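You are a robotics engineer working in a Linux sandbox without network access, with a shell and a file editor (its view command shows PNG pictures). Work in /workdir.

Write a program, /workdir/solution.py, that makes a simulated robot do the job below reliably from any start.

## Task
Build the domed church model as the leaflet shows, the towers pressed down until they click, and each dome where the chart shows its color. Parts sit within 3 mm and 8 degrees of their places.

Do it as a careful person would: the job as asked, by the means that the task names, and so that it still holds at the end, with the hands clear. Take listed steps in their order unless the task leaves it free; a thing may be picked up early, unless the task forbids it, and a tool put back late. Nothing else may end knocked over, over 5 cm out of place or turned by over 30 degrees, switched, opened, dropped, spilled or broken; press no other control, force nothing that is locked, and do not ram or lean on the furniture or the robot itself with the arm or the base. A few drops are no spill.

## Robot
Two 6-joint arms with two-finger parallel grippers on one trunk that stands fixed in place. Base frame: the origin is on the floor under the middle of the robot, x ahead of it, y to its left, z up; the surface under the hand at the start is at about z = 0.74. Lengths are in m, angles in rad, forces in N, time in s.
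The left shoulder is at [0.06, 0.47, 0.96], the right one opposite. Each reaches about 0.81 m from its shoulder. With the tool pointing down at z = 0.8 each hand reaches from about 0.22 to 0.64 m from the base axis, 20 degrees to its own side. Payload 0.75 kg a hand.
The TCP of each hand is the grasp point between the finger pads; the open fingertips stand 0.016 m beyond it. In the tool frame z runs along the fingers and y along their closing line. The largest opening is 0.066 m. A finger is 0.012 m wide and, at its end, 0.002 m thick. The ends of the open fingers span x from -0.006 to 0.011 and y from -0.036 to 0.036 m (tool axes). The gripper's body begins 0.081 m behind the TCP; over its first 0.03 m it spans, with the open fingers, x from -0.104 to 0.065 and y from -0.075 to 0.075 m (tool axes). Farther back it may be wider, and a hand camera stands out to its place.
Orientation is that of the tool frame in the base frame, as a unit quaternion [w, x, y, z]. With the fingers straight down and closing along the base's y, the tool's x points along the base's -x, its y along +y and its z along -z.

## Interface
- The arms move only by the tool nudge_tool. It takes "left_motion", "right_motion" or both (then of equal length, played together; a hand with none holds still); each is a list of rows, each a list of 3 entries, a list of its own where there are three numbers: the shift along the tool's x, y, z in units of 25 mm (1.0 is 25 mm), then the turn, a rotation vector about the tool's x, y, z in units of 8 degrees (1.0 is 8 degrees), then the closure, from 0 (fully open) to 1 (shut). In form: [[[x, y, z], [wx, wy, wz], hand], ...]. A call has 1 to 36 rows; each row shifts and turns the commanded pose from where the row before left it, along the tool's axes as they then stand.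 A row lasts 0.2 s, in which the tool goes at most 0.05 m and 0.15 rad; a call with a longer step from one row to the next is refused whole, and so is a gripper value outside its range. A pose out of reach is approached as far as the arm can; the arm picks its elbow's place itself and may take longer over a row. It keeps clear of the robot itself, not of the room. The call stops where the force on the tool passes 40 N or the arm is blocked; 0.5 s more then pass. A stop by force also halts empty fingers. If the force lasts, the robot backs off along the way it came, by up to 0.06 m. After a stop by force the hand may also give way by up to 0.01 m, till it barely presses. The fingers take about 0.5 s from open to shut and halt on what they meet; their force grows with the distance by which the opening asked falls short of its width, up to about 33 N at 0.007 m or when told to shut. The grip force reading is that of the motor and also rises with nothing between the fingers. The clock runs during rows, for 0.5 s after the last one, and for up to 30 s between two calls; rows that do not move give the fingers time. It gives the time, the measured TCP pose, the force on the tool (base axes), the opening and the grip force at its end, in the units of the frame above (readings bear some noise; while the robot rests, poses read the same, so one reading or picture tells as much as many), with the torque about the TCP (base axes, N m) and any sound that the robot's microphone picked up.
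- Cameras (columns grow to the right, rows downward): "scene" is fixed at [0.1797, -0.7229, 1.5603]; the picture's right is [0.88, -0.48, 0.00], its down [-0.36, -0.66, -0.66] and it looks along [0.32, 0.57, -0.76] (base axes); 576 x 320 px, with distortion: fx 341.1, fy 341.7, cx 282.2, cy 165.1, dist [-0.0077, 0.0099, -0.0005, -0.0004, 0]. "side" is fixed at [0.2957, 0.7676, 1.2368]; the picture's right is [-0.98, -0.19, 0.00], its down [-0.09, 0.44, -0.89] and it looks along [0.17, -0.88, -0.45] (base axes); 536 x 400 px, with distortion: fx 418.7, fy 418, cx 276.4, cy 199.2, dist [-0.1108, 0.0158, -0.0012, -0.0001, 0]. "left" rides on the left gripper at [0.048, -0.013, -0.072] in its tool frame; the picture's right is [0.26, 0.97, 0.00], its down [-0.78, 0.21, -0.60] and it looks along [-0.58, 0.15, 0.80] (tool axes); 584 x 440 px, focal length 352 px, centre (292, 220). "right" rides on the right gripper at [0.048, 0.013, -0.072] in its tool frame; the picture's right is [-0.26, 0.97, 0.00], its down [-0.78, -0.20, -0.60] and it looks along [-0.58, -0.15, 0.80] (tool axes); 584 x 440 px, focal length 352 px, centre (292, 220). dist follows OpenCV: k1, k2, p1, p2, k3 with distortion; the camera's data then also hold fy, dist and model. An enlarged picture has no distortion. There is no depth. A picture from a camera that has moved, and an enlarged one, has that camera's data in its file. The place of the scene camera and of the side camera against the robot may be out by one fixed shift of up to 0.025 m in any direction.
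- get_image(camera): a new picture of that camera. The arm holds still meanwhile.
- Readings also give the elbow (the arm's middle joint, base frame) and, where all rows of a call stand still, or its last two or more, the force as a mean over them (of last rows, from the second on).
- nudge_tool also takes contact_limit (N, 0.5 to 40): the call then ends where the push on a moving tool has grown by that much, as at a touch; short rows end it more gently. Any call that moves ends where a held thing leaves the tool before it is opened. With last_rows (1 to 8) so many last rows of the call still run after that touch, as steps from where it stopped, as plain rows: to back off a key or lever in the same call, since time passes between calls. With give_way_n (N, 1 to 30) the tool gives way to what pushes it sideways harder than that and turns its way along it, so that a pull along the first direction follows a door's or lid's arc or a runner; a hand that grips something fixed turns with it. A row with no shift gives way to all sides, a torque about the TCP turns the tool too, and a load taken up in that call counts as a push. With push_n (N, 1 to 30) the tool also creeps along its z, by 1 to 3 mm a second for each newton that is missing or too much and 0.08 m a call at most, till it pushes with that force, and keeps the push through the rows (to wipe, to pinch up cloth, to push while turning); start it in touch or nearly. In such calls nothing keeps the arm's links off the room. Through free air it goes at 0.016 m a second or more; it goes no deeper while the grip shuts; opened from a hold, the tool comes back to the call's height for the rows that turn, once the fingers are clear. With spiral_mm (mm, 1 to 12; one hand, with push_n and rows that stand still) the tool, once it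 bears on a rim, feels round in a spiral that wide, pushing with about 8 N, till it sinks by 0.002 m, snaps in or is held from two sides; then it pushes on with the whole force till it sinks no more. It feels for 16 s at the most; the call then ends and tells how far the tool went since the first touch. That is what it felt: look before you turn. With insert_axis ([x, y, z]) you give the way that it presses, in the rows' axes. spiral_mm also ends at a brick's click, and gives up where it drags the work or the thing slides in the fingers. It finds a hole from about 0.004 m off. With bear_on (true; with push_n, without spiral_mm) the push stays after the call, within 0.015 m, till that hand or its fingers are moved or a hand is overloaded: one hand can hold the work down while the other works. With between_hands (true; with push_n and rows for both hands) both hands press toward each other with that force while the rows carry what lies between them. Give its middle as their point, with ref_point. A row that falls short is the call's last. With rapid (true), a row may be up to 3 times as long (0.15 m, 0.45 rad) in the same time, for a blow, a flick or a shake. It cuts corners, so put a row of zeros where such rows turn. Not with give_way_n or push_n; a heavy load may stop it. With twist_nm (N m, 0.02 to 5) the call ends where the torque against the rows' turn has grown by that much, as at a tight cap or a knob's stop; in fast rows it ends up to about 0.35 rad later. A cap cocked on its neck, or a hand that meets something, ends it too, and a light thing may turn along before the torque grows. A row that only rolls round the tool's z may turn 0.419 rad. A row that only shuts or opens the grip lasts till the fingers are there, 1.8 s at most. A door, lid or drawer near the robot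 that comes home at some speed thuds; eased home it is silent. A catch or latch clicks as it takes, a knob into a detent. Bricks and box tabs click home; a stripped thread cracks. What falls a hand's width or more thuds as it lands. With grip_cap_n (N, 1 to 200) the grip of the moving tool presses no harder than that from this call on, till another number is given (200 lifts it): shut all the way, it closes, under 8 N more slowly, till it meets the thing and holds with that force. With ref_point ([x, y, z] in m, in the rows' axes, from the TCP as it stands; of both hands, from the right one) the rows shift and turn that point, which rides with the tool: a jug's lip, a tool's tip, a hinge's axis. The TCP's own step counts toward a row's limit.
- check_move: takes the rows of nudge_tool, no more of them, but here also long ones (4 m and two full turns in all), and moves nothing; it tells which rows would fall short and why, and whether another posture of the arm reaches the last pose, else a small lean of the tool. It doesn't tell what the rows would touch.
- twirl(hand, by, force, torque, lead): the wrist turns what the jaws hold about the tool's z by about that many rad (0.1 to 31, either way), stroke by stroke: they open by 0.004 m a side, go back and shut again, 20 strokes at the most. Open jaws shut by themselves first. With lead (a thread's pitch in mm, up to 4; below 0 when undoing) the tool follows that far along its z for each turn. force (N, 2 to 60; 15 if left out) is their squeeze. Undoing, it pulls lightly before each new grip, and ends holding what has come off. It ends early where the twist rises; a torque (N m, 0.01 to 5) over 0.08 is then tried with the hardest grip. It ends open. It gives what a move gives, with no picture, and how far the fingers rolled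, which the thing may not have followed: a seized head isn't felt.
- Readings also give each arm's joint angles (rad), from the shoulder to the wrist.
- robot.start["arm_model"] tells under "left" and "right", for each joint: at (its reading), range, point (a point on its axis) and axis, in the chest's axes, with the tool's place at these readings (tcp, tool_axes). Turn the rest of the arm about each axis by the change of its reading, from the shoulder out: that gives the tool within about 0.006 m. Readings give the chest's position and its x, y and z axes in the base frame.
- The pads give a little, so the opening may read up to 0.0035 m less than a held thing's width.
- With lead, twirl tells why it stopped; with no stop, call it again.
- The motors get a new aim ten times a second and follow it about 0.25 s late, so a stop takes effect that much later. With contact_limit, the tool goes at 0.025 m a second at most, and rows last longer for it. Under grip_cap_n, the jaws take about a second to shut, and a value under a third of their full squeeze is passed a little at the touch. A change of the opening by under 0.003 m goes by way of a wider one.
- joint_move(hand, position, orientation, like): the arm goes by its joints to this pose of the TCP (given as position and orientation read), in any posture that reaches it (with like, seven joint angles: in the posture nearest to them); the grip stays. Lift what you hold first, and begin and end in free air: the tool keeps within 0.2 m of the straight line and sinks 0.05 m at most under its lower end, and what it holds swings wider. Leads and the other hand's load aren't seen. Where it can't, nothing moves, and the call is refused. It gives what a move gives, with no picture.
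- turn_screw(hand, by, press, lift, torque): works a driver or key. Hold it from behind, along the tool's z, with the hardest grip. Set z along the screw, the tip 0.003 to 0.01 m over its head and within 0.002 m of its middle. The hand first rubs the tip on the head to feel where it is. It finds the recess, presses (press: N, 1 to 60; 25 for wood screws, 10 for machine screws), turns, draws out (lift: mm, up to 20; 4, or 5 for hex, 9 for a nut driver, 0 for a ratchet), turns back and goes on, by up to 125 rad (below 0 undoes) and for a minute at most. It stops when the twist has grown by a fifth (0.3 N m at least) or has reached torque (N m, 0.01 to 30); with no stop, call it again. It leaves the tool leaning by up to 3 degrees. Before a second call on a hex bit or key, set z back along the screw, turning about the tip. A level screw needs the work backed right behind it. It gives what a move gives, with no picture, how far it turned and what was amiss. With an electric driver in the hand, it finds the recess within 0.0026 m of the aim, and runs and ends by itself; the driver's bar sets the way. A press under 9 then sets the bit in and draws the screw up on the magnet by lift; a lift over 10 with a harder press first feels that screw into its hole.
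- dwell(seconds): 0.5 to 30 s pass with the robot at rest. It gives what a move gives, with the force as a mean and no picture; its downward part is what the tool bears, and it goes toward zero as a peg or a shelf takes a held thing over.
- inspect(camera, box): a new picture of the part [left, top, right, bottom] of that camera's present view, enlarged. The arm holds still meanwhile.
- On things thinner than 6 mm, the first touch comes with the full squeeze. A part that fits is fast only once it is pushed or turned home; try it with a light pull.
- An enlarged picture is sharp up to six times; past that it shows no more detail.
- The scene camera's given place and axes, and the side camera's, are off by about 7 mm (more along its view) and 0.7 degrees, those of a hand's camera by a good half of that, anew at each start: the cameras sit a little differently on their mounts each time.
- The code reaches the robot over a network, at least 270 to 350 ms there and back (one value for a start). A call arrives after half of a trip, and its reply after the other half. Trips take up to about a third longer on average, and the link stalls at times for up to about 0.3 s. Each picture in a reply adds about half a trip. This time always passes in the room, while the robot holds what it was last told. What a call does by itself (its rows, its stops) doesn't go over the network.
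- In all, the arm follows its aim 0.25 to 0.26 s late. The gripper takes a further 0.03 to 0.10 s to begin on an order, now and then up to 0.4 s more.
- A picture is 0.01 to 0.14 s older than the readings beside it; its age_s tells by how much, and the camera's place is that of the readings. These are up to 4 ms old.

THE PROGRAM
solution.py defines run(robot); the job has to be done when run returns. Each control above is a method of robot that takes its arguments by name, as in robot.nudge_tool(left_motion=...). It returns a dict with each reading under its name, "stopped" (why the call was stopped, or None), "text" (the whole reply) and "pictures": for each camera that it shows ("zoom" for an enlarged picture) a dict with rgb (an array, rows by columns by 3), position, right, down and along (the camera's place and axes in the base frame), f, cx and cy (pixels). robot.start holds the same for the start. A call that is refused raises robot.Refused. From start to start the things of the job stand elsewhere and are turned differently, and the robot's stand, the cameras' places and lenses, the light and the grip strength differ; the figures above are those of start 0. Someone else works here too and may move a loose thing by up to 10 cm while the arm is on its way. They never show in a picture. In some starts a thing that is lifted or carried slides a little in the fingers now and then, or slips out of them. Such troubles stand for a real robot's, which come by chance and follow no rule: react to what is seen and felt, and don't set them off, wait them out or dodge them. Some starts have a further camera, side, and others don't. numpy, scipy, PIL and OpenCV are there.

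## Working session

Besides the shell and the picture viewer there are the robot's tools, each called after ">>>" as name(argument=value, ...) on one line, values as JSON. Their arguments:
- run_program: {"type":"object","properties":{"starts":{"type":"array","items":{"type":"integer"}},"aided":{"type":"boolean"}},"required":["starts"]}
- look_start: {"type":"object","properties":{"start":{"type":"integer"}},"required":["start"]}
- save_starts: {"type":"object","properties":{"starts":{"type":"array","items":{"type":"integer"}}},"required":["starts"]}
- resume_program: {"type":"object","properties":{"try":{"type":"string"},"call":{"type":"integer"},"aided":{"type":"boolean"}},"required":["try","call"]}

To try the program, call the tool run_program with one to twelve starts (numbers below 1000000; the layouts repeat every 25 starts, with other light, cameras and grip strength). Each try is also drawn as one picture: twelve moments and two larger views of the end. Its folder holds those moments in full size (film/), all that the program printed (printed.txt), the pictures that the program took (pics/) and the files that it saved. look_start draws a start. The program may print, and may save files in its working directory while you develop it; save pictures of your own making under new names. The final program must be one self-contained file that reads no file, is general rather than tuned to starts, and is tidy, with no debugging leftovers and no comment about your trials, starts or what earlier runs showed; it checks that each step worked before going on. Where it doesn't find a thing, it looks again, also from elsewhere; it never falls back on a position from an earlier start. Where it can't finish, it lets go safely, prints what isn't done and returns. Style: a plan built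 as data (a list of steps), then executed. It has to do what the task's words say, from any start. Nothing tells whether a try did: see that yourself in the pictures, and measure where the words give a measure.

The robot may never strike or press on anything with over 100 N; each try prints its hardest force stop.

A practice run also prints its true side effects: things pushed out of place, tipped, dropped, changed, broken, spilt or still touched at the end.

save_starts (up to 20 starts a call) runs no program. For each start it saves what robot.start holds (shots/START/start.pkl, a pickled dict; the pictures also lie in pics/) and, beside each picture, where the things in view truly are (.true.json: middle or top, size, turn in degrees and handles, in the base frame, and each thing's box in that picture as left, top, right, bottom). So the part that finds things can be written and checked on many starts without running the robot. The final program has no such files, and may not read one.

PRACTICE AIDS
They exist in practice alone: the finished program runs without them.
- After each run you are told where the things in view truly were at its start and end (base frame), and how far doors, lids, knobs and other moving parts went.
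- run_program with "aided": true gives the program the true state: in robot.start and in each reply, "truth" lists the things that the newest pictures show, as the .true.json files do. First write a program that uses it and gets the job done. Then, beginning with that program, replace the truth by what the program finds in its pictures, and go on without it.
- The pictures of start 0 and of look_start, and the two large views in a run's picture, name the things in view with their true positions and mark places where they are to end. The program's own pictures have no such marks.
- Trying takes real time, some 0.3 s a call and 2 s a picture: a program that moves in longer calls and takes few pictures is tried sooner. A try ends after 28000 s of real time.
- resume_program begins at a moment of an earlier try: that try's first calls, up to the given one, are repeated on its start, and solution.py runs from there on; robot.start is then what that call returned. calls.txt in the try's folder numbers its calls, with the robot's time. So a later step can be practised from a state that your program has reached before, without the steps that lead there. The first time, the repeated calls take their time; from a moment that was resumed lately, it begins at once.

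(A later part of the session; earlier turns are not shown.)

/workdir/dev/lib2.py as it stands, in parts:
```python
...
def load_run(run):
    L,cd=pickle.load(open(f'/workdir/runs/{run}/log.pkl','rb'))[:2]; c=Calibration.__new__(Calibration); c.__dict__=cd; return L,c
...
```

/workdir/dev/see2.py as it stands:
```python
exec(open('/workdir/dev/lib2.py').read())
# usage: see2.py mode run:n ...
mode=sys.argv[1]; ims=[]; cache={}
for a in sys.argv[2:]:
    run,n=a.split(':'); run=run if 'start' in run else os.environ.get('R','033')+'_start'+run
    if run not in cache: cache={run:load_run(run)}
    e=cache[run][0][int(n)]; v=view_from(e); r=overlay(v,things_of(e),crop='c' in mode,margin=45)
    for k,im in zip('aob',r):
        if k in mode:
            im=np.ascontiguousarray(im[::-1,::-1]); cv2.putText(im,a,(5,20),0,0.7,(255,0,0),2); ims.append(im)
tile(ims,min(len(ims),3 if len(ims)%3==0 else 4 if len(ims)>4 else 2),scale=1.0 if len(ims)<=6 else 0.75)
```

View /workdir/pics/m.png

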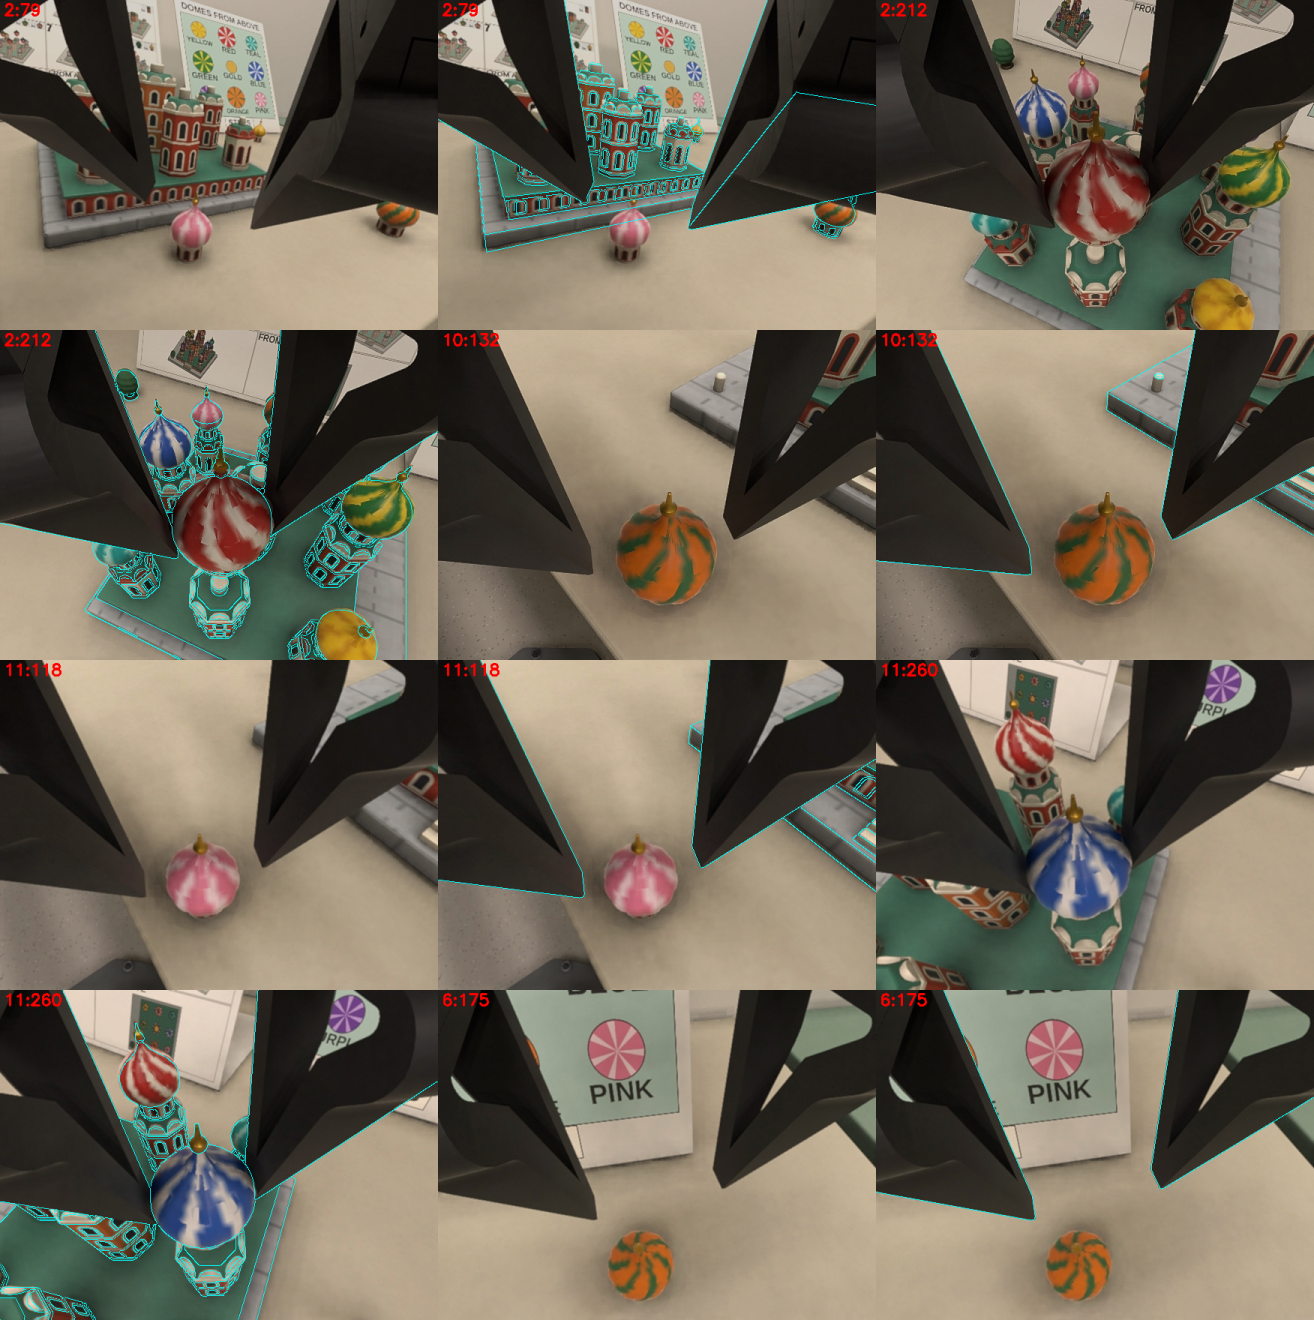

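```bash
cd /workdir; cat > dev/stat.py <<'E'
import sys,glob,re,collections,numpy as np
R=sys.argv[1]; T=collections.defaultdict(list); M=collections.defaultdict(list); P=collections.defaultdict(list)
cls=lambda k:'small' if k.split()[0] in('pink','purple','teal','yellow') else 'large' if k.split()[0] in('red','blue','green','orange') else k.split()[0]
for f in sorted(glob.glob(f'/workdir/runs/{R}_start*/trace.txt')):
    cur=None
    for l in open(f):
        m=re.match(r'\s*\d+ (PICK|MOUNT|SET DOWN|STOCK|TROUBLE) ?([a-z]+ ?[a-z]*)?',l)
        if m:
            cur=None
            if m[1]=='MOUNT': cur=[0]; T[cls(m[2])].append(cur); k=cls(m[2])
            if m[1]=='PICK': cur=[0]; P[cls(m[2])].append(cur)
        elif 'descend' in l and cur: cur[0]+=1
        m=re.search(r'mounted s(\S+) u(\S+) \[(.*)\] tilt (\S+)',l)
        if m: M[k].append([float(m[1]),float(m[2]),*map(float,m[3].split()),float(m[4])])
for k in T:
    a=np.array(M[k]); print(k,'tries',sorted(collections.Counter(t[0] for t in T[k]).items()),'| picks',sorted(collections.Counter(t[0] for t in P[k]).items()))
    if len(a): print('     mounted: s min %.2f u max %.2f xy max %.1f z %.1f..%.1f (med %.1f) tilt med %.1f max %.1f'%(a[:,0].min(),a[:,1].max(),np.hypot(a[:,2],a[:,3]).max(),a[:,4].min(),a[:,4].max(),np.median(a[:,4]),np.median(a[:,5]),a[:,5].max()))
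E
python dev/stat.py 033; python dev/see2.py aoc 2:117 2:178 5:195 6:96 7:122 11:157
```

```text
short tries [(1, 33), (2, 3), (3, 1)] | picks [(0, 2), (1, 36), (2, 8)]
     mounted: s min 0.39 u max 0.20 xy max 0.9 z 0.1..2.0 (med 1.3) tilt med 0.9 max 1.5
tall tries [(1, 27), (2, 4), (3, 2), (4, 2), (5, 1), (14, 1)] | picks [(1, 41), (2, 5)]
     mounted: s min 0.39 u max 0.53 xy max 2.5 z -0.3..1.2 (med 0.7) tilt med 0.5 max 2.8
central tries [(1, 8), (2, 1)] | picks [(1, 13), (2, 2)]
     mounted: s min 0.38 u max 0.42 xy max 2.7 z -0.8..-0.2 (med -0.3) tilt med 0.3 max 2.5
small tries [(0, 1), (1, 31), (2, 4), (3, 2), (4, 4), (5, 1)] | picks [(0, 11), (1, 49), (2, 3), (3, 2)]
     mounted: s min 0.21 u max 0.34 xy max 1.8 z -2.9..3.3 (med 0.3) tilt med 0.8 max 2.8
large tries [(0, 7), (1, 24), (2, 6), (3, 1), (4, 1), (5, 3), (6, 1)] | picks [(0, 7), (1, 44), (2, 8)]
     mounted: s min 0.14 u max 0.28 xy max 1.9 z -0.1..3.5 (med 1.9) tilt med 0.8 max 3.0
tent tries [(1, 6)] | picks [(1, 6)]
     mounted: s min 0.67 u max 0.08 xy max 0.7 z -1.1..-0.0 (med -0.7) tilt med 0.4 max 0.6
gold tries [(1, 5)] | picks [(1, 5)]
     mounted: s min 0.33 u max 0.16 xy max 1.2 z -1.7..0.6 (med 0.0) tilt med 0.7 max 2.0
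tree tries [(0, 1), (1, 4), (4, 1)] | picks [(1, 8)]
     mounted: s min 0.35 u max 0.14 xy max 0.9 z -0.2..3.1 (med 1.9) tilt med 1.4 max 1.6
```

View /workdir/pics/m.png

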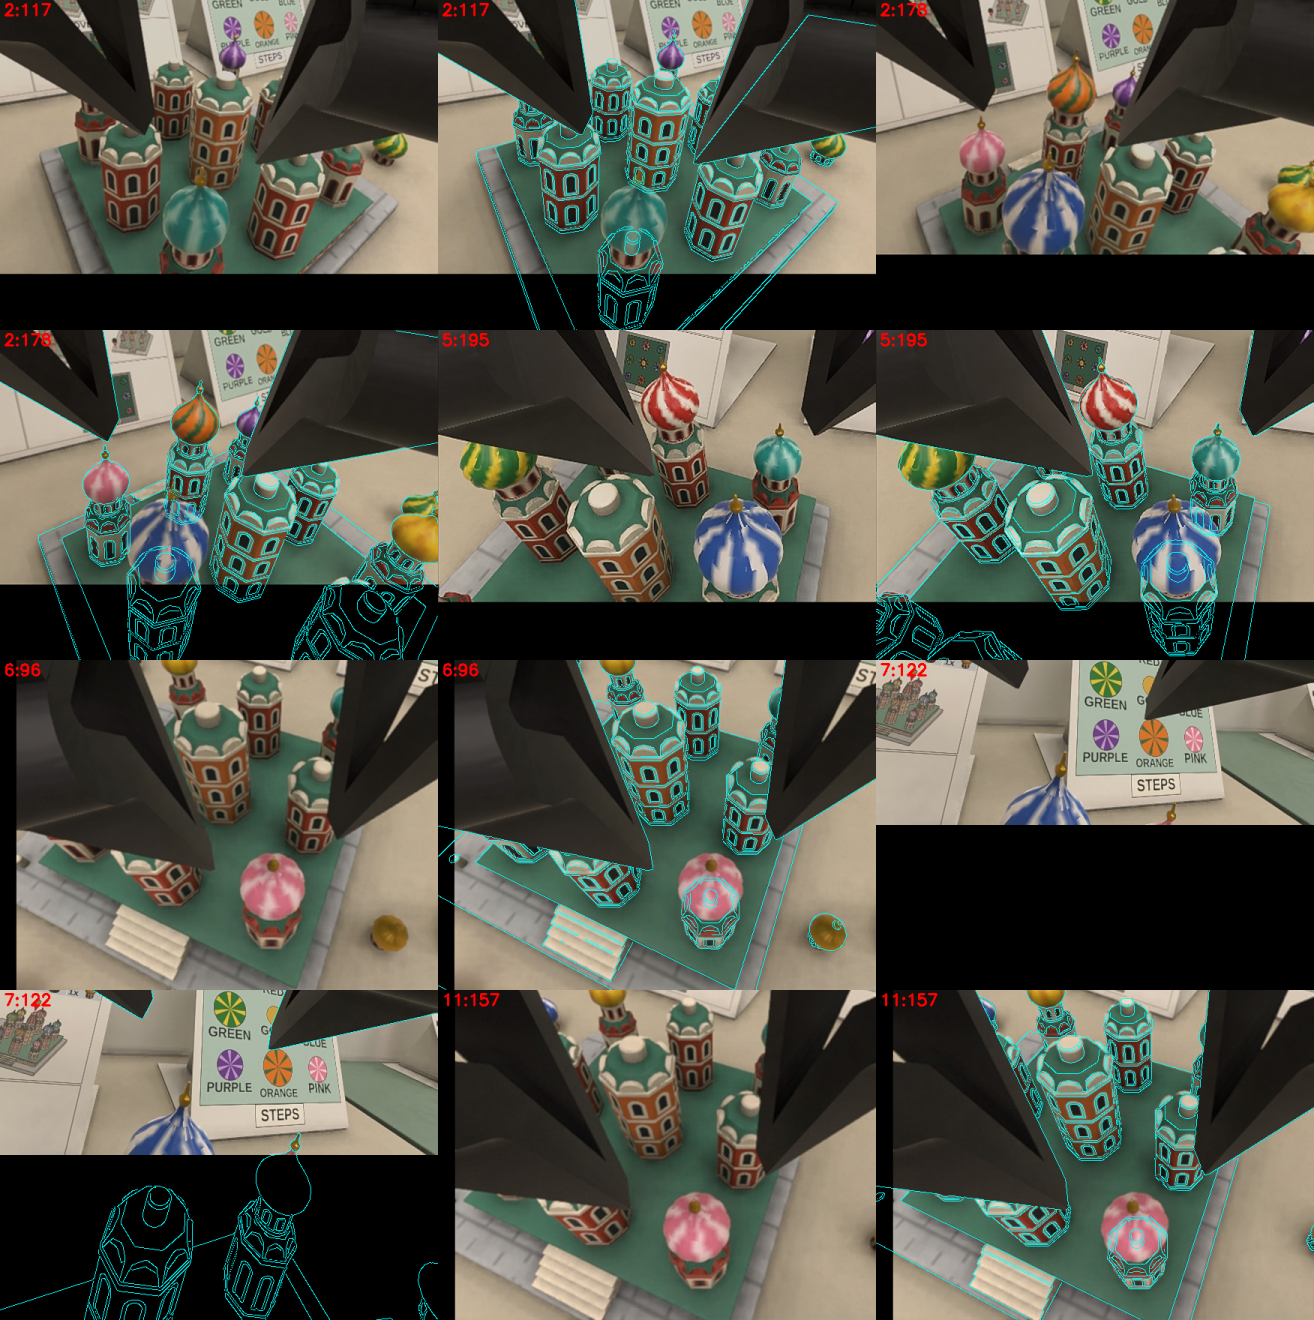

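```bash
cd /workdir; sh_(){ grep -n "" runs/033_start$1/trace.txt | awk -F: -v a=$2 -v b=$3 '{t=$2+0; if (t>=a && t<=b) {sub(/^[0-9]*:/,""); print substr($0,1,150)}}'; echo; }; sh_ 5 1215 1260; sh_ 5 1390 1436;  sh_ 11 455 501; sh_ 5 440 505; sh_ 7 690 827 | grep -v "load\|site" ; sh_ 3 4300 4410
```

```text
1218     descend n20 land r-0.5 t-0.1 | end r0.4 t-0.2 z-11.6 | free 1.3 F9.2 snap
1225   #95 site (0.3 -0.3 -0.2|-0.4 0.1 -0.1) s0.54 n900
1225   #95 mounted s0.53 u0.15 [ 0.  -0.1  0.8] tilt 0.2
1225 PICK tall tower  [ 590. -203.] right lean -15 cost 0.7
1237   #96 part (-0.8 0.0 0.5|0.1 -0.1 -0.3) s0.59 u0.07
1242   #97 part (-0.3 -0.1 0.1|-0.1 0.4 0.0) s0.51 u0.14
1252     descend n8 land r0.1 t0.6 | end r0.1 t0.6 z1.9 | free 1.2 F0.8 snap
1258 TROUBLE the tall tower is not held as it should be #97 scores [0.5, 0.49, 0.51] u [0.14000000059604645] tool [ 588. -203.  829.] w8.9
1260 SET DOWN [307. -30.] 

1406 STOCK #115 base [530.   5.] -90 7 built 13 loose [] 7 clutter shor:0.13/5 shor:0.12/5 shor:0.13/4 shor:0.15/3 tall:0.09/5 tall:0.08/5 tall:0.10/5
1406 PICK tall tower  [308. -33.] right lean -10 cost 0.7
1415   #116 part (-0.5 -1.1 1.1|-0.4 0.1 -0.4) s0.56 u0.08
1421   #117 part (-0.3 -0.6 -0.0|-0.2 0.3 -0.1) s0.48 u0.14
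1428     descend n6 land r-1.0 t0.1 | end r-1.0 t0.1 z1.7 | free 1.7 F1.4 snap
1434 TROUBLE the tall tower is not held as it should be #117 scores [0.48, 0.48, 0.48] u [0.14000000059604645] tool [310. -33. 833.] w8.9
1436 SET DOWN [307. -70.] 

 466     descend n24 land r-1.7 t-0.6 | end r0.1 t0.1 z-10.8 | free 1.4 F8.2 snap
 473   #36 site (-0.2 -0.2 -0.2|-0.1 0.1 0.0) s0.50 n900
 473   #36 mounted s0.54 u0.09 [-0.   0.1  1.5] tilt 0.8
 473 PICK tall tower  [ 624. -123.] right lean -25 cost 1.8
 483   #37 part (-0.1 -0.5 -0.2|-0.5 0.0 -0.4) s0.46 u0.16
 489   #38 part (-0.8 -0.4 0.5|0.2 0.2 0.4) s0.43 u0.18
 494     descend n5 land r-0.7 t0.7 | end r-0.7 t0.7 z1.1 | free 1.0 F1.1 snap
 500 TROUBLE the tall tower is not held as it should be #38 scores [0.43, 0.42, 0.41] u [0.18000000715255737] tool [ 621. -125.  833.] w8.7

 448     descend n7 land r-0.8 t0.1 | end r-0.8 t0.1 z1.2 | free 1.8 F1.1
 454 MOUNT short tower [608. -83. 774.]
 465   #43 load [-0.4  0.2  0.2] tilt [ 0.1 -0.6 -0. ] s0.36 w27.7
 465   #43 site (0.2 0.2 -1.0|0.2 -0.0 0.2) s0.61 n900
 470   #44 load [-0.4 -0.1 -0.5] tilt [ 0.4 -1.9 -0.2] s0.34 w27.7
 470   #44 site (-0.3 0.1 0.5|0.1 0.3 0.1) s0.57 n900
 499     descend n18 land r0.3 t-0.7 | end r1.5 t-0.1 z-9.9 | free 0.5 F7.3
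 501     press 4 foot r1.5 t-0.2 z2.1 F[-7 -5 10] 
 503     press 4 foot r-0.0 t-0.1 z0.8 F[-5 -4 11] snap
 505     HEARD pop
 505 TROUBLE the short tower does not click #44 scores [0.61, 0.34, 0.57] u [0.10999999940395355] tool [605. -84. 819.] w27.7

 697     descend n7 land r-0.6 t-0.7 | end r-0.6 t-0.7 z1.1 | free 1.4 F1.0 snap
 703 MOUNT tall tower [559.  70. 774.]
 741     descend n19 land r-0.7 t0.0 | end r0.6 t0.5 z-12.7 | free 0.9 F9.9 snap
 747   #52 mounted s0.53 u0.12 [ 0.3 -0.   0.4] tilt 0.5
 747 PICK tall tower  [584. 359.] left lean -15 cost 0.9
 759   #53 part (-0.5 -0.6 0.7|-0.0 0.2 0.2) s0.55 u0.15
 764   #54 part (0.0 -0.1 0.2|-0.1 0.2 -0.4) s0.43 u0.29
 772     descend n6 land r-1.7 t-0.3 | end r-1.7 t-0.3 z1.5 | free 1.2 F1.3 snap
 777 MOUNT tall tower [488.   1. 774.]
 825     descend n22 land r0.1 t0.5 | end r1.1 t0.4 z-12.0 | free -0.5 F6.2 snap
 827     HEARD pop
 827 TROUBLE the tall tower does not click #56 scores [0.5, 0.38, 0.5] u [0.28999999165534973] tool [488.   1. 844.] w33.3

4318   #356 part (0.0 -1.4 0.7|0.2 -0.2 -0.0) s0.58 u0.12
4325   #357 part (-0.2 -0.6 1.2|-0.1 0.1 0.0) s0.53 u0.09
4335     descend n9 land r0.3 t-0.2 | end r0.3 t-0.2 z1.2 | free 1.6 F1.4
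4341 MOUNT tree [ 595. -355.  754.]
4359   #358 load [-1.1  0.4 -1. ] tilt [0.4 3.  0. ] s0.46 w29.8
4359   #358 site (1.1 -0.3 1.2|-0.1 -0.3 -0.0) s0.48 n900
4399 TROUBLE stopped in row 8 (right hand): the force on the tool passed its limit at 40 N (the reading #358 scores [0.53, 0.46, 0.48] u [0.0900000035
4401 SET DOWN [307. -70.] 
```

```bash
cd /workdir; sh_(){ awk -v a=$2 -v b=$3 '{t=$1+0; if (t>=a && t<=b) print substr($0,1,170)}' runs/033_start$1/trace.txt; echo; }; sh_ 5 1259 1300; sh_ 5 1435 1470; grep -n "TROUBLE stopped" runs/033_start3/trace.txt | cut -c1-400; tail -5 runs/033_start3/calls.txt | cut -c1-200; awk '$0 ~ /43[5-9][0-9]\./' runs/033_start3/calls.txt | cut -c1-200 | head; python dev/see2.py ao 5:97 5:98 3:358
```

```text
1260 SET DOWN [307. -30.] 
1270   #98 load [0. 0. 0.] tilt [0. 0. 0.] s0.03 w8.9
1279     descend n4 land r3.9 t-2.5 | end r3.9 t-2.5 z29.1 | free 10.8 F10.8 snap
1285   #99 part (-3.8 -5.4 -0.1|0.6 -0.1 15.6) s0.55 u0.08

1436 SET DOWN [307. -70.] 
1440   #118 load [0. 0. 0.] tilt [0. 0. 0.] s0.08 w8.9
1446     descend n2 land r3.3 t0.3 | end r3.3 t0.3 z32.7 | free 12.3 F12.3 snap
1452   #119 part (-3.5 -6.4 0.8|0.2 -0.0 -0.2) s0.55 u0.10

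167:1312 TROUBLE stopped in row 20 (right hand): the held thing left the tool; the commanded pose is now th #85 scores [0.34, 0.58, 0.49] u [0.15000000596046448] tool [ 449. -393.  882.] w0.0
391:4399 TROUBLE stopped in row 8 (right hand): the force on the tool passed its limit at 40 N (the reading #358 scores [0.53, 0.46, 0.48] u [0.09000000357627869] tool [ 586. -362.  789.] w29.8
2505 4820.2 s nudge_tool
2506 4820.5 s get_image
2507 4826.1 s nudge_tool
2508 4827.5 s nudge_tool
2509 4827.8 s get_image
2291 4355.2 s nudge_tool
2292 4359.2 s nudge_tool
2293 4359.5 s get_image
2294 4367.9 s nudge_tool
2295 4372.3 s nudge_tool
2296 4380.4 s nudge_tool
2297 4388.4 s nudge_tool
2298 4396.4 s nudge_tool
2299 4398.8 s nudge_tool
```

View /workdir/pics/m.png

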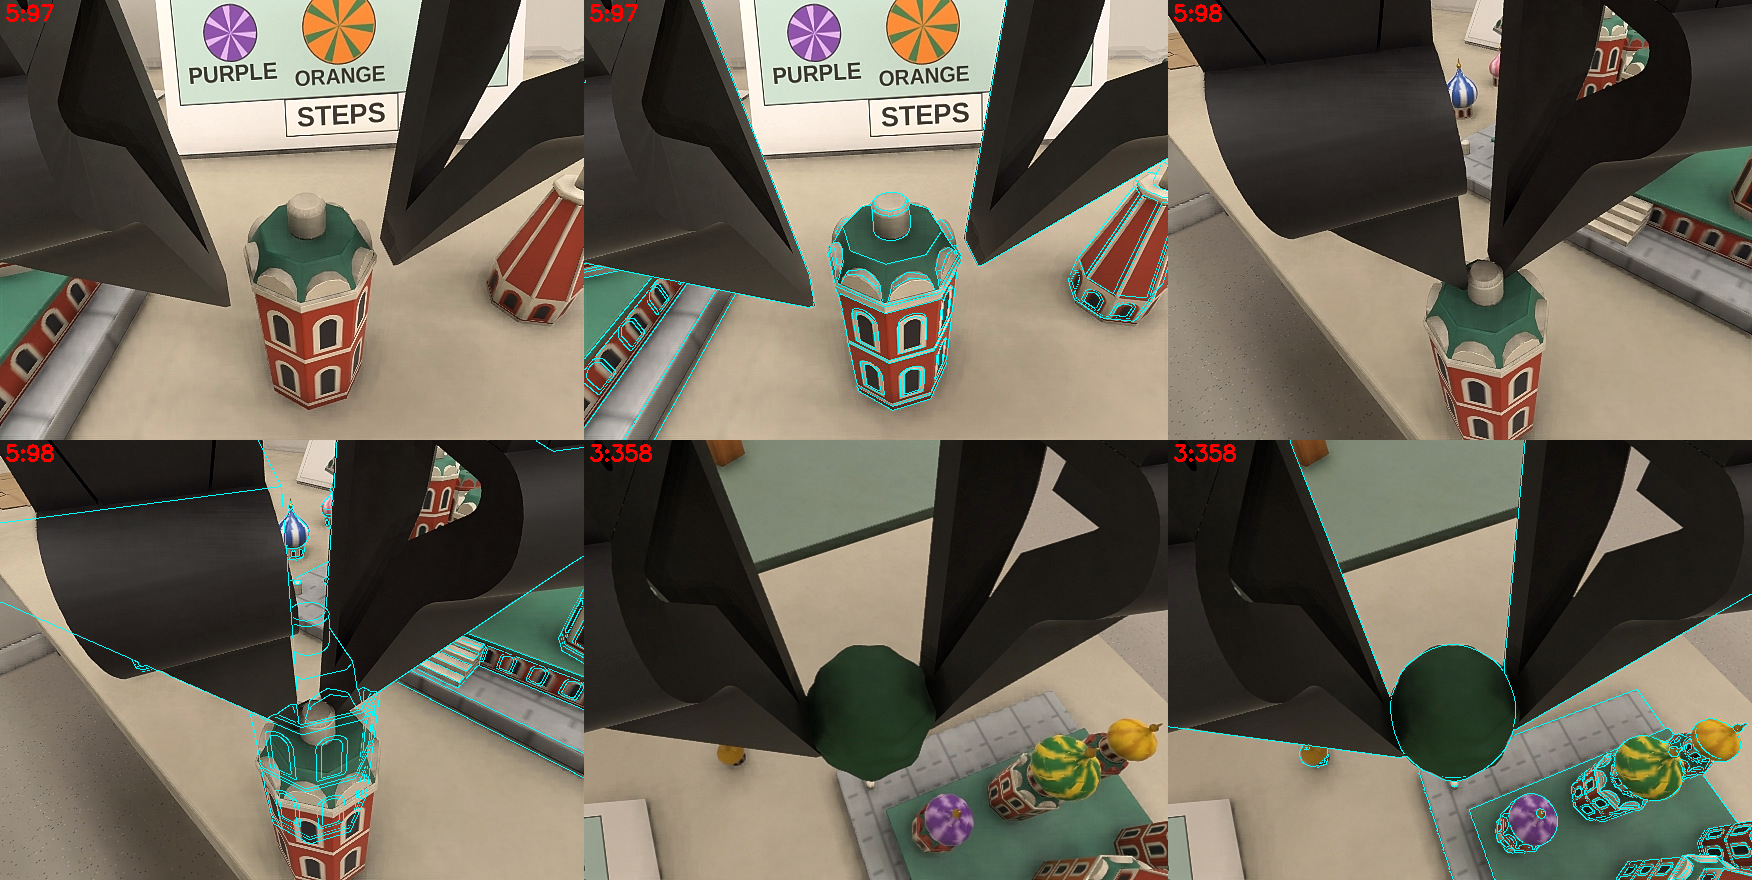

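```bash
cd /workdir; sh_(){ awk -v a=$2 -v b=$3 '{t=$1+0; if (t>=a && t<=b) print substr($0,1,150)}' runs/033_start$1/trace.txt; echo; }; sh_ 7 1790 2100 | cut -c1-130; sh_ 6 3190 3333; python - <<'E'
exec(open('/workdir/dev/lib2.py').read())
L,c=load_run('033_start3'); print([L[n]['joints'] for n in (356,357,358,359)])
L,c=load_run('033_start7'); print(*[e['joints'] for e in L[-5:]],sep='\n'); print(c.offsets)
E
```

```text
1793     descend n16 land r0.1 t0.1 | end r0.7 t0.4 z-8.0 | free 1.3 F5.8
1799   #117 site (0.2 -0.0 -0.5|-0.0 -0.0 -0.0) s0.48 n900
1799   #117 mounted s0.38 u0.07 [-0.4  0.5  2.6] tilt 1.5
1799 PICK blue dome  [458. 285.] left lean -45 cost 3.7
1814   #118 part (4.5 -3.3 -3.0|-2.5 -1.9 0.0) s0.27 u0.09
1822   #119 part (-3.6 2.2 3.9|2.1 0.7 0.0) s0.33 u0.28
1834     descend n10 land r0.2 t0.3 | end r0.2 t0.3 z1.9 | free 1.6 F1.4
1841 MOUNT blue dome [629.  -0. 842.]
1857   #120 load [-1.1 -0.3 -0.5] tilt [-0.1  0.8  0.1] s0.35 w35.2
1857   #120 site (-0.9 -0.1 2.9|-0.1 -0.2 -0.0) s0.47 n482
1863   #121 load [-0.   0.1  0.1] tilt [ 0.   0.2 -0.1] s0.36 w35.2
1863   #121 site (1.0 -0.2 -0.4|0.3 -0.1 -0.1) s0.36 n853
1886     descend n19 land r-0.1 t0.4 | end r0.9 t0.0 z-9.3 | free 0.7 F5.9
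1892   #122 site (0.1 0.8 -0.0|0.6 -0.3 -0.5) s0.39 n349
1892 TROUBLE the blue dome does not sit well #122 scores [0.36, 0.39, 0.35] u [0.11999999731779099] tool [626.   3. 940.] w49.8
2003 STOCK #138 base [540.  -8.] -0 13 built 7 loose [] 8 clutter shor:0.22/5 shor:0.22/5 shor:0.15/5 shor:0.13/5 tall:0.31/5 tall
2003 PICK blue dome  [625.  -4.] left lean -50 cost 4.9
2033   #139 part (-1.5 2.5 3.4|1.6 -0.7 -0.2) s0.46 u0.13
2040   #140 part (3.2 1.2 -0.9|1.5 -0.6 -0.1) s0.34 u0.23
2047     descend n6 land r-0.4 t-0.6 | end r-0.4 t-0.6 z1.9 | free 1.0 F0.7
2053 MOUNT blue dome [628.  -0. 842.]
2059   #141 load [ 1.2 -0.2  1. ] tilt [ 0.  -7.2  0.3] s0.31 w34.9
2059   #141 site (-1.5 1.7 2.7|-0.6 0.5 0.2) s0.48 n178
2066   #142 load [ 0.2 -0.2 -0.6] tilt [-0.2 -1.7  0.2] s0.29 w34.9
2066   #142 site (1.8 -1.9 0.1|1.2 -0.1 -0.2) s0.36 n900

3287     descend n61 land r-1.5 t1.8 | end r-1.5 t1.8 z9.5 | free 1.7 F-0.4
3294 TROUBLE the tree is not where it was #248 scores [0.33, 0.34, 0.0] u [0.10999999940395355] tool [345.  32. 953.] w45.0
3332 TROUBLE there is no clear way for the hand #251 scores [0.33, 0.34, 0.0] u [0.10999999940395355] tool [ 282.  347. 1262.] w65.8

[array([ 0.994,  0.664,  1.305, -0.029,  1.299, -0.095]), array([ 1.062,  0.802,  1.242, -0.025,  1.184, -0.046]), array([0.221, 0.944, 0.273, 0.065, 1.901, 1.994]), array([ 1.014,  0.648,  1.478, -0.01 ,  1.066, -0.115])]
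[0.994 0.552 0.822 0.115 1.901 1.058]
[-0.74   1.076  0.381  0.172  0.924 -0.421]
[-0.739  1.105  0.5    0.214  0.782 -0.456]
[-0.619  0.992  0.632 -0.423  0.675  0.494]
[-0.614  1.102  0.453 -0.368  0.895  0.405]
{'left': array([-0.009, -0.004, -0.003,  0.065,  0.012, -0.019]), 'right': array([-0.002, -0.004,  0.001,  0.035, -0.042, -0.034])}
```

```bash
cd /workdir; cat dev/t_p2.py; python - <<'E'
import pickle
S=pickle.load(open('/workdir/dev/scenes.pkl','rb')); print(type(S),len(S), list(S)[:30] if isinstance(S,dict) else '')
v=list(S.values())[0] if isinstance(S,dict) else S[0]; print([type(x) for x in v])
E
grep -n "scenes.pkl" dev/*.py; ls runs | grep -E "^01[89]" | tr '\n' ' '; awk '{t=$1+0; if (t>=3050 && t<=3290) print substr($0,1,130)}' runs/033_start6/trace.txt; grep "PICK tree" runs/033_start3/trace.txt
```

```text
exec(open('dev/lib2.py').read())
SC=pickle.load(open('dev/scenes.pkl','rb'))
def get(run):
    t,d=SC[run]; c=Calibration.__new__(Calibration); c.__dict__=d
    return Scene(t[0],t[1],tuple(Part(*p) for p in t[2]),*t[3:]),c
def lean_of(T): return np.arctan2(T[2,0],-T[2,2])/DEG
if __name__=='__main__':
  for run in RUNS[:10]:
    sc,c=get(run); P=Planner(c); t0=time.time(); txt=[]
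    for stage in PLAN:
        todo=list(stage)
        while todo:
            hard=[P.options(sc.with_steps([o for o in todo if o is not s]),s.kind,sc.site(s),True)[1].min() for s in todo]
            put={s:P.options(sc,s.kind,sc.site(s),True) for s in todo}
            st=todo[int(np.argmax(np.minimum(hard,50)-np.minimum([put[s][1].min() for s in todo],20)))]
            same=[s for s in todo if s.kind==st.kind]; parts=[p for p in sc.loose if p.kind==st.kind]
            take=[P.options(sc.without(p),*p) for p in parts]
            C=np.array([[min(P.join(t,put[s]).cost,t[1].min()+put[s][1].min()+1.2,50) for t in take] for s in same])
            k=linear_sum_assignment(C)[1][same.index(st)]; part=parts[k]; hold=P.join(take[k],put[st]); via=''
            if hold.cost>take[k][1].min()+put[st][1].min()+1.2:
                tot,h1,F=P.by_way_of_table(sc,part,put[st],sc)
                if tot+0.8<hold.cost:
                    via='[%s%.0f %.1f]'%(h1.hand[0],lean_of(h1.take),h1.cost); sc=sc.without(part); part=Part(part.kind,F); hold=P.join(P.options(sc,*part),put[st]); sc=sc.with_part(part)
            txt.append('%s%s%s%.0f(%.1f)'%(st.kind[:2],via,hold.hand[0].upper(),lean_of(hold.put),hold.cost)+('' if hold.cost<3.5 else '!take%.1f put%.1f'%(take[k][1].min(),put[st][1].min())))
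            sc=sc.without(part).with_steps([st]); todo.remove(st)
    print(run,'%.0fs'%(time.time()-t0),' '.join(txt))
<class 'dict'> 10 ['018_start0', '018_start1', '019_start15', '019_start18', '019_start2', '019_start24', '019_start4', '019_start5', '019_start7', '019_start9']
[<class 'tuple'>, <class 'dict'>]
dev/t_p1.py:9:pickle.dump(out,open('dev/scenes.pkl','wb')); tile([cv2.resize(i,None,fx=1.3,fy=1.3) for i in ims[:9]],3)
dev/t_p2.py:2:SC=pickle.load(open('dev/scenes.pkl','rb'))
018_start0 018_start1 019_start15 019_start18 019_start2 019_start24 019_start4 019_start5 019_start7 019_start9 3054   #242 load [-0.4  0.  -2.3] tilt [-0.1 -0.5  0. ] s0.36 w28.1
3054   #242 site (0.4 0.2 0.7|0.1 0.1 -0.1) s0.43 n900
3060   #243 load [ 0.   0.  -0.2] tilt [ 0.1 -0.3  0. ] s0.35 w28.1
3060   #243 site (-0.5 -0.1 0.3|-0.0 -0.2 -0.1) s0.39 n900
3088     descend n23 land r-0.0 t-0.3 | end r-0.1 t0.1 z-9.0 | free 1.6 F5.5
3095   #244 site (0.2 0.3 -0.2|0.1 0.0 0.1) s0.43 n900
3095   #244 mounted s0.71 u0.07 [-0.1  0.1 -0.8] tilt 0.0
3095 PICK tree  [633.  43.] left lean -45 cost 2.0
3121   #245 part (-2.2 0.9 0.8|0.1 0.1 -0.0) s0.69 u0.03
3127   #246 part (-2.1 1.7 1.0|0.2 -0.4 -0.0) s0.33 u0.11
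3139     descend n11 land r-0.2 t-0.4 | end r-0.2 t-0.4 z0.2 | free 1.6 F1.4
3145 SET DOWN [255. -10.] 
3158   #247 load [-0.2 -0.5 -1.1] tilt [ 1.9 -2.9 -1.9] s0.34 w29.8
3287     descend n61 land r-1.5 t1.8 | end r-1.5 t1.8 z9.5 | free 1.7 F-0.4
4217 PICK tree  [398. 139.] left lean 0 cost 0.2
4286 PICK tree  [308. -31.] right lean 5 cost 0.9
4558 PICK tree  [308. -68.] right lean 15 cost 1.0
```

```bash
cd /workdir; sh_(){ awk -v a=$2 -v b=$3 '{t=$1+0; if (t>=a && t<=b) print}' runs/033_start$1/trace.txt | grep -v " site \| load " | sed 's/clutter.*GONE/GONE/; s/clutter.*//' | cut -c1-125; echo; }; sh_ 3 1270 2230; sh_ 3 3180 3520; grep STOCK runs/033_start2/trace.txt | sed -n '7,8p' | cut -c1-300; for s in 1 2 3 5 6 7 8 10 11; do awk '/MOUNT/{m=$0;n=0} /PICK|SET DOWN/{m=""} /descend/{n++; if(n==9&&m!="")print FILENAME,m}' runs/033_start$s/trace.txt; done
```

```text
1270   #83 mounted s0.34 u0.10 [-0.1 -0.4  0.8] tilt 1.8
1270 PICK purple dome  [ 375. -620.] right lean 0 cost 0.2
1285   #84 part (-1.2 2.1 -0.3|-0.4 -0.2 -0.0) s0.58 u0.07
1291   #85 part (0.1 -0.1 1.0|-0.5 -0.3 0.0) s0.49 u0.15
1298     descend n6 land r-0.8 t-0.3 | end r-0.8 t-0.3 z1.0 | free 2.1 F-0.1
1304 MOUNT purple dome [ 570. -301.  820.]
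1312 TROUBLE stopped in row 20 (right hand): the held thing left the tool; the commanded pose is now th #85 scores [0.34, 0.5
1429 STOCK #101 base [ 515. -242.] 84 10 built 10 loose [] 8 
1429 PICK purple dome  [ 413. -462.] right lean 0 cost 0.2
1444   #102 part (-0.6 0.2 -0.9|-0.1 -0.0 -0.0) s0.59 u0.07
1449   #103 part (0.3 -0.1 1.0|-0.2 -0.5 0.0) s0.44 u0.13
1460     descend n9 land r-1.3 t0.6 | end r-1.3 t0.6 z0.6 | free 1.3 F1.3 thud
1466 MOUNT purple dome [ 571. -300.  820.]
1501     descend n19 land r1.4 t-0.5 | end r0.7 t-0.1 z-8.3 | free 1.1 F6.6
1507   #106 mounted s0.52 u0.09 [0.1 0.7 1.1] tilt 0.4
1507 PICK teal dome  [634. -43.] right lean -55 cost 4.8
1518 TROUBLE the teal dome is not where it was #107 scores [0.45, 0.52, 0.69] u [0.8199999928474426] tool [627. -45. 838.] w4
1638 STOCK #123 base [ 515. -242.] 84 11 built 9 loose [] 9 
1638 PICK teal dome  [634. -43.] right lean -55 cost 5.9
1649 TROUBLE the teal dome is not where it was #124 scores [0.59, 0.51, 0.69] u [1.1699999570846558] tool [628. -46. 836.] w4
1772 STOCK #140 base [ 515. -242.] 84 11 built 9 loose [] 5 
1772 PICK teal dome  [634. -43.] right lean -55 cost 6.8
1783 TROUBLE the teal dome is not where it was #141 scores [0.58, 0.5, 0.36] u [0.949999988079071] tool [630. -42. 837.] w43.
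1904 STOCK #157 base [ 515. -242.] 84 11 built 9 loose [] 3 
1904 PICK teal dome  [634. -43.] right lean -55 cost 7.9
1916   #158 part (-1.4 0.1 -1.9|-0.1 -0.0 -0.0) s0.50 u0.51
1922   #159 part (-2.4 -0.7 1.2|-0.2 0.1 -0.0) s0.44 u0.18
1932     descend n9 land r-0.2 t0.4 | end r-0.2 t0.4 z1.1 | free 2.4 F1.3
1938 SET DOWN [307.  40.] 
2026     descend n61 land r3.6 t0.6 | end r3.6 t0.6 z15.7 | free 1.7 F0.8
2030     HEARD thud
2032 TROUBLE the teal dome is not where it was #161 scores [0.44, 0.43, 0.0] u [0.18000000715255737] tool [312. 120. 957.] w4
2166 STOCK #177 base [ 515. -242.] 84 11 built 9 loose [] 7 
2166 PICK teal dome  [311. 109.] right lean -15 cost 1.1
2180   #178 part (-0.6 0.4 -1.3|0.1 0.0 0.0) s0.39 u0.06
2188   #179 part (-0.2 -0.2 0.9|0.1 -0.4 -0.0) s0.28 u0.08
2202     descend n12 land r-0.6 t-0.4 | end r-0.6 t-0.4 z0.6 | free 0.4 F-0.1 thud
2208 MOUNT teal dome [ 446. -147.  820.]

3182   #279 mounted s0.61 u0.05 [-0.   0.4  1.1] tilt 0.2
3182 PICK orange dome  [ 689. -314.] right lean -20 cost 1.2
3194   #280 part (-1.4 -0.6 1.4|0.0 -0.6 0.0) s0.36 u0.15
3204 TROUBLE the orange dome is not where it was #281 scores [0.61, 0.36, 0.39] u [1.0499999523162842] tool [ 703. -309.  849
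3334 STOCK #297 base [ 515. -242.] 84 13 built 7 loose [] 9 
3334 PICK orange dome  [ 689. -314.] right lean -20 cost 1.6
3347   #298 part (-0.5 -0.1 -0.4|-0.4 -0.2 -0.0) s0.28 u0.11
3356 TROUBLE the orange dome is not where it was #299 scores [0.53, 0.28, 0.0] u [0.10999999940395355] tool [ 713. -308.  875
3483 STOCK #315 base [ 515. -242.] 84 13 built 7 loose [] 8 
3483 PICK orange dome  [ 689. -314.] right lean -30 cost 1.9
3496   #316 part (-0.4 -0.6 0.9|0.0 -1.1 -0.0) s0.38 u0.17
3503   #317 part (-1.8 -0.3 0.4|0.2 -0.2 0.0) s0.33 u0.29
3511     descend n7 land r-1.0 t-0.0 | end r-1.0 t-0.0 z-0.0 | free 1.9 F1.2
3516 MOUNT orange dome [ 578. -230.  842.]

3273 STOCK #253 base [547. -77.] 92 15 built 4 loose [] 4 clutter GONE shor:0.85/5 shor:0.20/5 shor:0.16/4 shor:0.18/5 tall:0.25/5 tall:0.13/5 tall:0.12/5 tall:0.19/4 cent:0.18/5 pink:0.33/5 purp:0.18/5 teal:0.14/4 yell:0.06/5 oran:0.10/5 blue:0.15/5 gree:0.16/3 tent:0.10/5 tree:0.08/5 gold:0.20/5 r
3406 STOCK #269 base [547. -77.] 92 15 built 4 loose [] 5 clutter shor:0.18/5 shor:0.17/4 shor:0.18/5 tall:0.25/5 tall:0.15/5 tall:0.11/5 tall:0.20/4 cent:0.20/5 pink:0.34/5 purp:0.14/5 teal:0.16/4 yell:0.07/5 oran:0.12/5 blue:0.17/5 gree:0.15/3 tent:0.09/4 tree:0.07/5 gold:0.21/5 red :0.18/5
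runs/033_start8/trace.txt  516 MOUNT tall tower [561. -30. 774.]
```

```bash
cd /workdir; awk '{t=$1+0; if (t>=516 && t<=900) print}' runs/033_start8/trace.txt | grep -v " load " | head -32 | cut -c1-100; python dev/see2.py ao 3:107 3:281 3:299 3:160 2:252 2:245
```

```text
 516 MOUNT tall tower [561. -30. 774.]
 525   #40 site (-0.2 -0.4 -2.0|0.3 0.2 0.1) s0.65 n869
 530   #41 site (0.4 0.6 -0.8|0.1 0.4 0.4) s0.55 n890
 542     descend n10 land r1.1 t-0.5 | end r1.1 t-0.5 z1.7 | free 0.0 F4.8
 549   #42 site (0.1 -0.0 -0.1|0.2 0.1 0.1) s0.58 n900
 563     descend n11 land r0.8 t0.4 | end r0.8 t0.4 z1.4 | free 0.6 F4.9
 570   #43 site (0.6 0.2 -0.1|0.1 0.1 0.1) s0.55 n891
 582     descend n10 land r0.3 t0.2 | end r0.3 t0.2 z1.5 | free 0.5 F5.9
 590   #44 site (0.0 0.0 -0.3|0.0 0.1 0.2) s0.54 n869
 602     descend n10 land r0.1 t-0.1 | end r0.1 t-0.1 z1.2 | free 0.1 F5.5
 609   #45 site (-0.3 -0.1 0.2|0.0 -0.1 0.0) s0.55 n898
 620     descend n9 land r1.9 t-1.0 | end r1.9 t-1.0 z2.3 | free 0.6 F7.2
 627   #46 site (0.3 0.2 -0.2|0.1 0.1 -0.0) s0.55 n873
 637     descend n8 land r-0.6 t-0.3 | end r-0.6 t-0.3 z1.8 | free 0.9 F5.2
 644   #47 site (-0.0 -0.0 -0.3|-0.1 -0.1 -0.1) s0.57 n900
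 659     descend n12 land r0.7 t0.3 | end r0.7 t0.3 z1.7 | free 0.4 F5.1
 666   #48 site (0.0 0.2 0.0|0.1 0.1 0.0) s0.58 n896
 687     descend n17 land r1.2 t-0.6 | end r1.2 t-0.6 z3.1 | free 11.0 F11.0
 694   #49 site (-0.1 -0.5 0.4|0.0 -0.2 -0.1) s0.57 n900
 708     descend n11 land r2.3 t0.6 | end r2.3 t0.6 z2.4 | free 1.4 F7.0
 715   #50 site (-0.4 -0.1 0.1|-0.1 -0.1 -0.1) s0.57 n900
 729     descend n11 land r0.4 t-0.6 | end r1.6 t-0.2 z0.4 | free 0.7 F7.9
 737   #51 site (0.2 -0.0 -0.2|0.2 0.3 0.2) s0.58 n833
 750     descend n11 land r1.5 t1.8 | end r1.5 t1.8 z1.7 | free -0.5 F6.2
 758   #52 site (0.2 0.7 -0.2|-0.0 -0.0 0.1) s0.58 n870
 773     descend n12 land r3.4 t-0.3 | end r3.4 t-0.3 z3.1 | free 9.8 F9.8
 781   #53 site (0.4 -0.2 -0.2|0.0 0.1 0.1) s0.54 n872
 799     descend n15 land r2.1 t-0.4 | end r2.1 t-0.4 z1.6 | free 0.1 F8.3
 807   #54 site (0.2 0.0 -0.0|0.1 0.0 0.0) s0.53 n877
 824     descend n14 land r-1.3 t1.8 | end r-0.2 t2.0 z-8.6 | free 0.8 F8.5 snap
 831   #55 site (-1.3 -0.8 2.4|-1.0 -0.4 -0.9) s0.51 n900
 831   #55 mounted s0.47 u0.20 [-1.  -0.6  0.9] tilt 0.5
```

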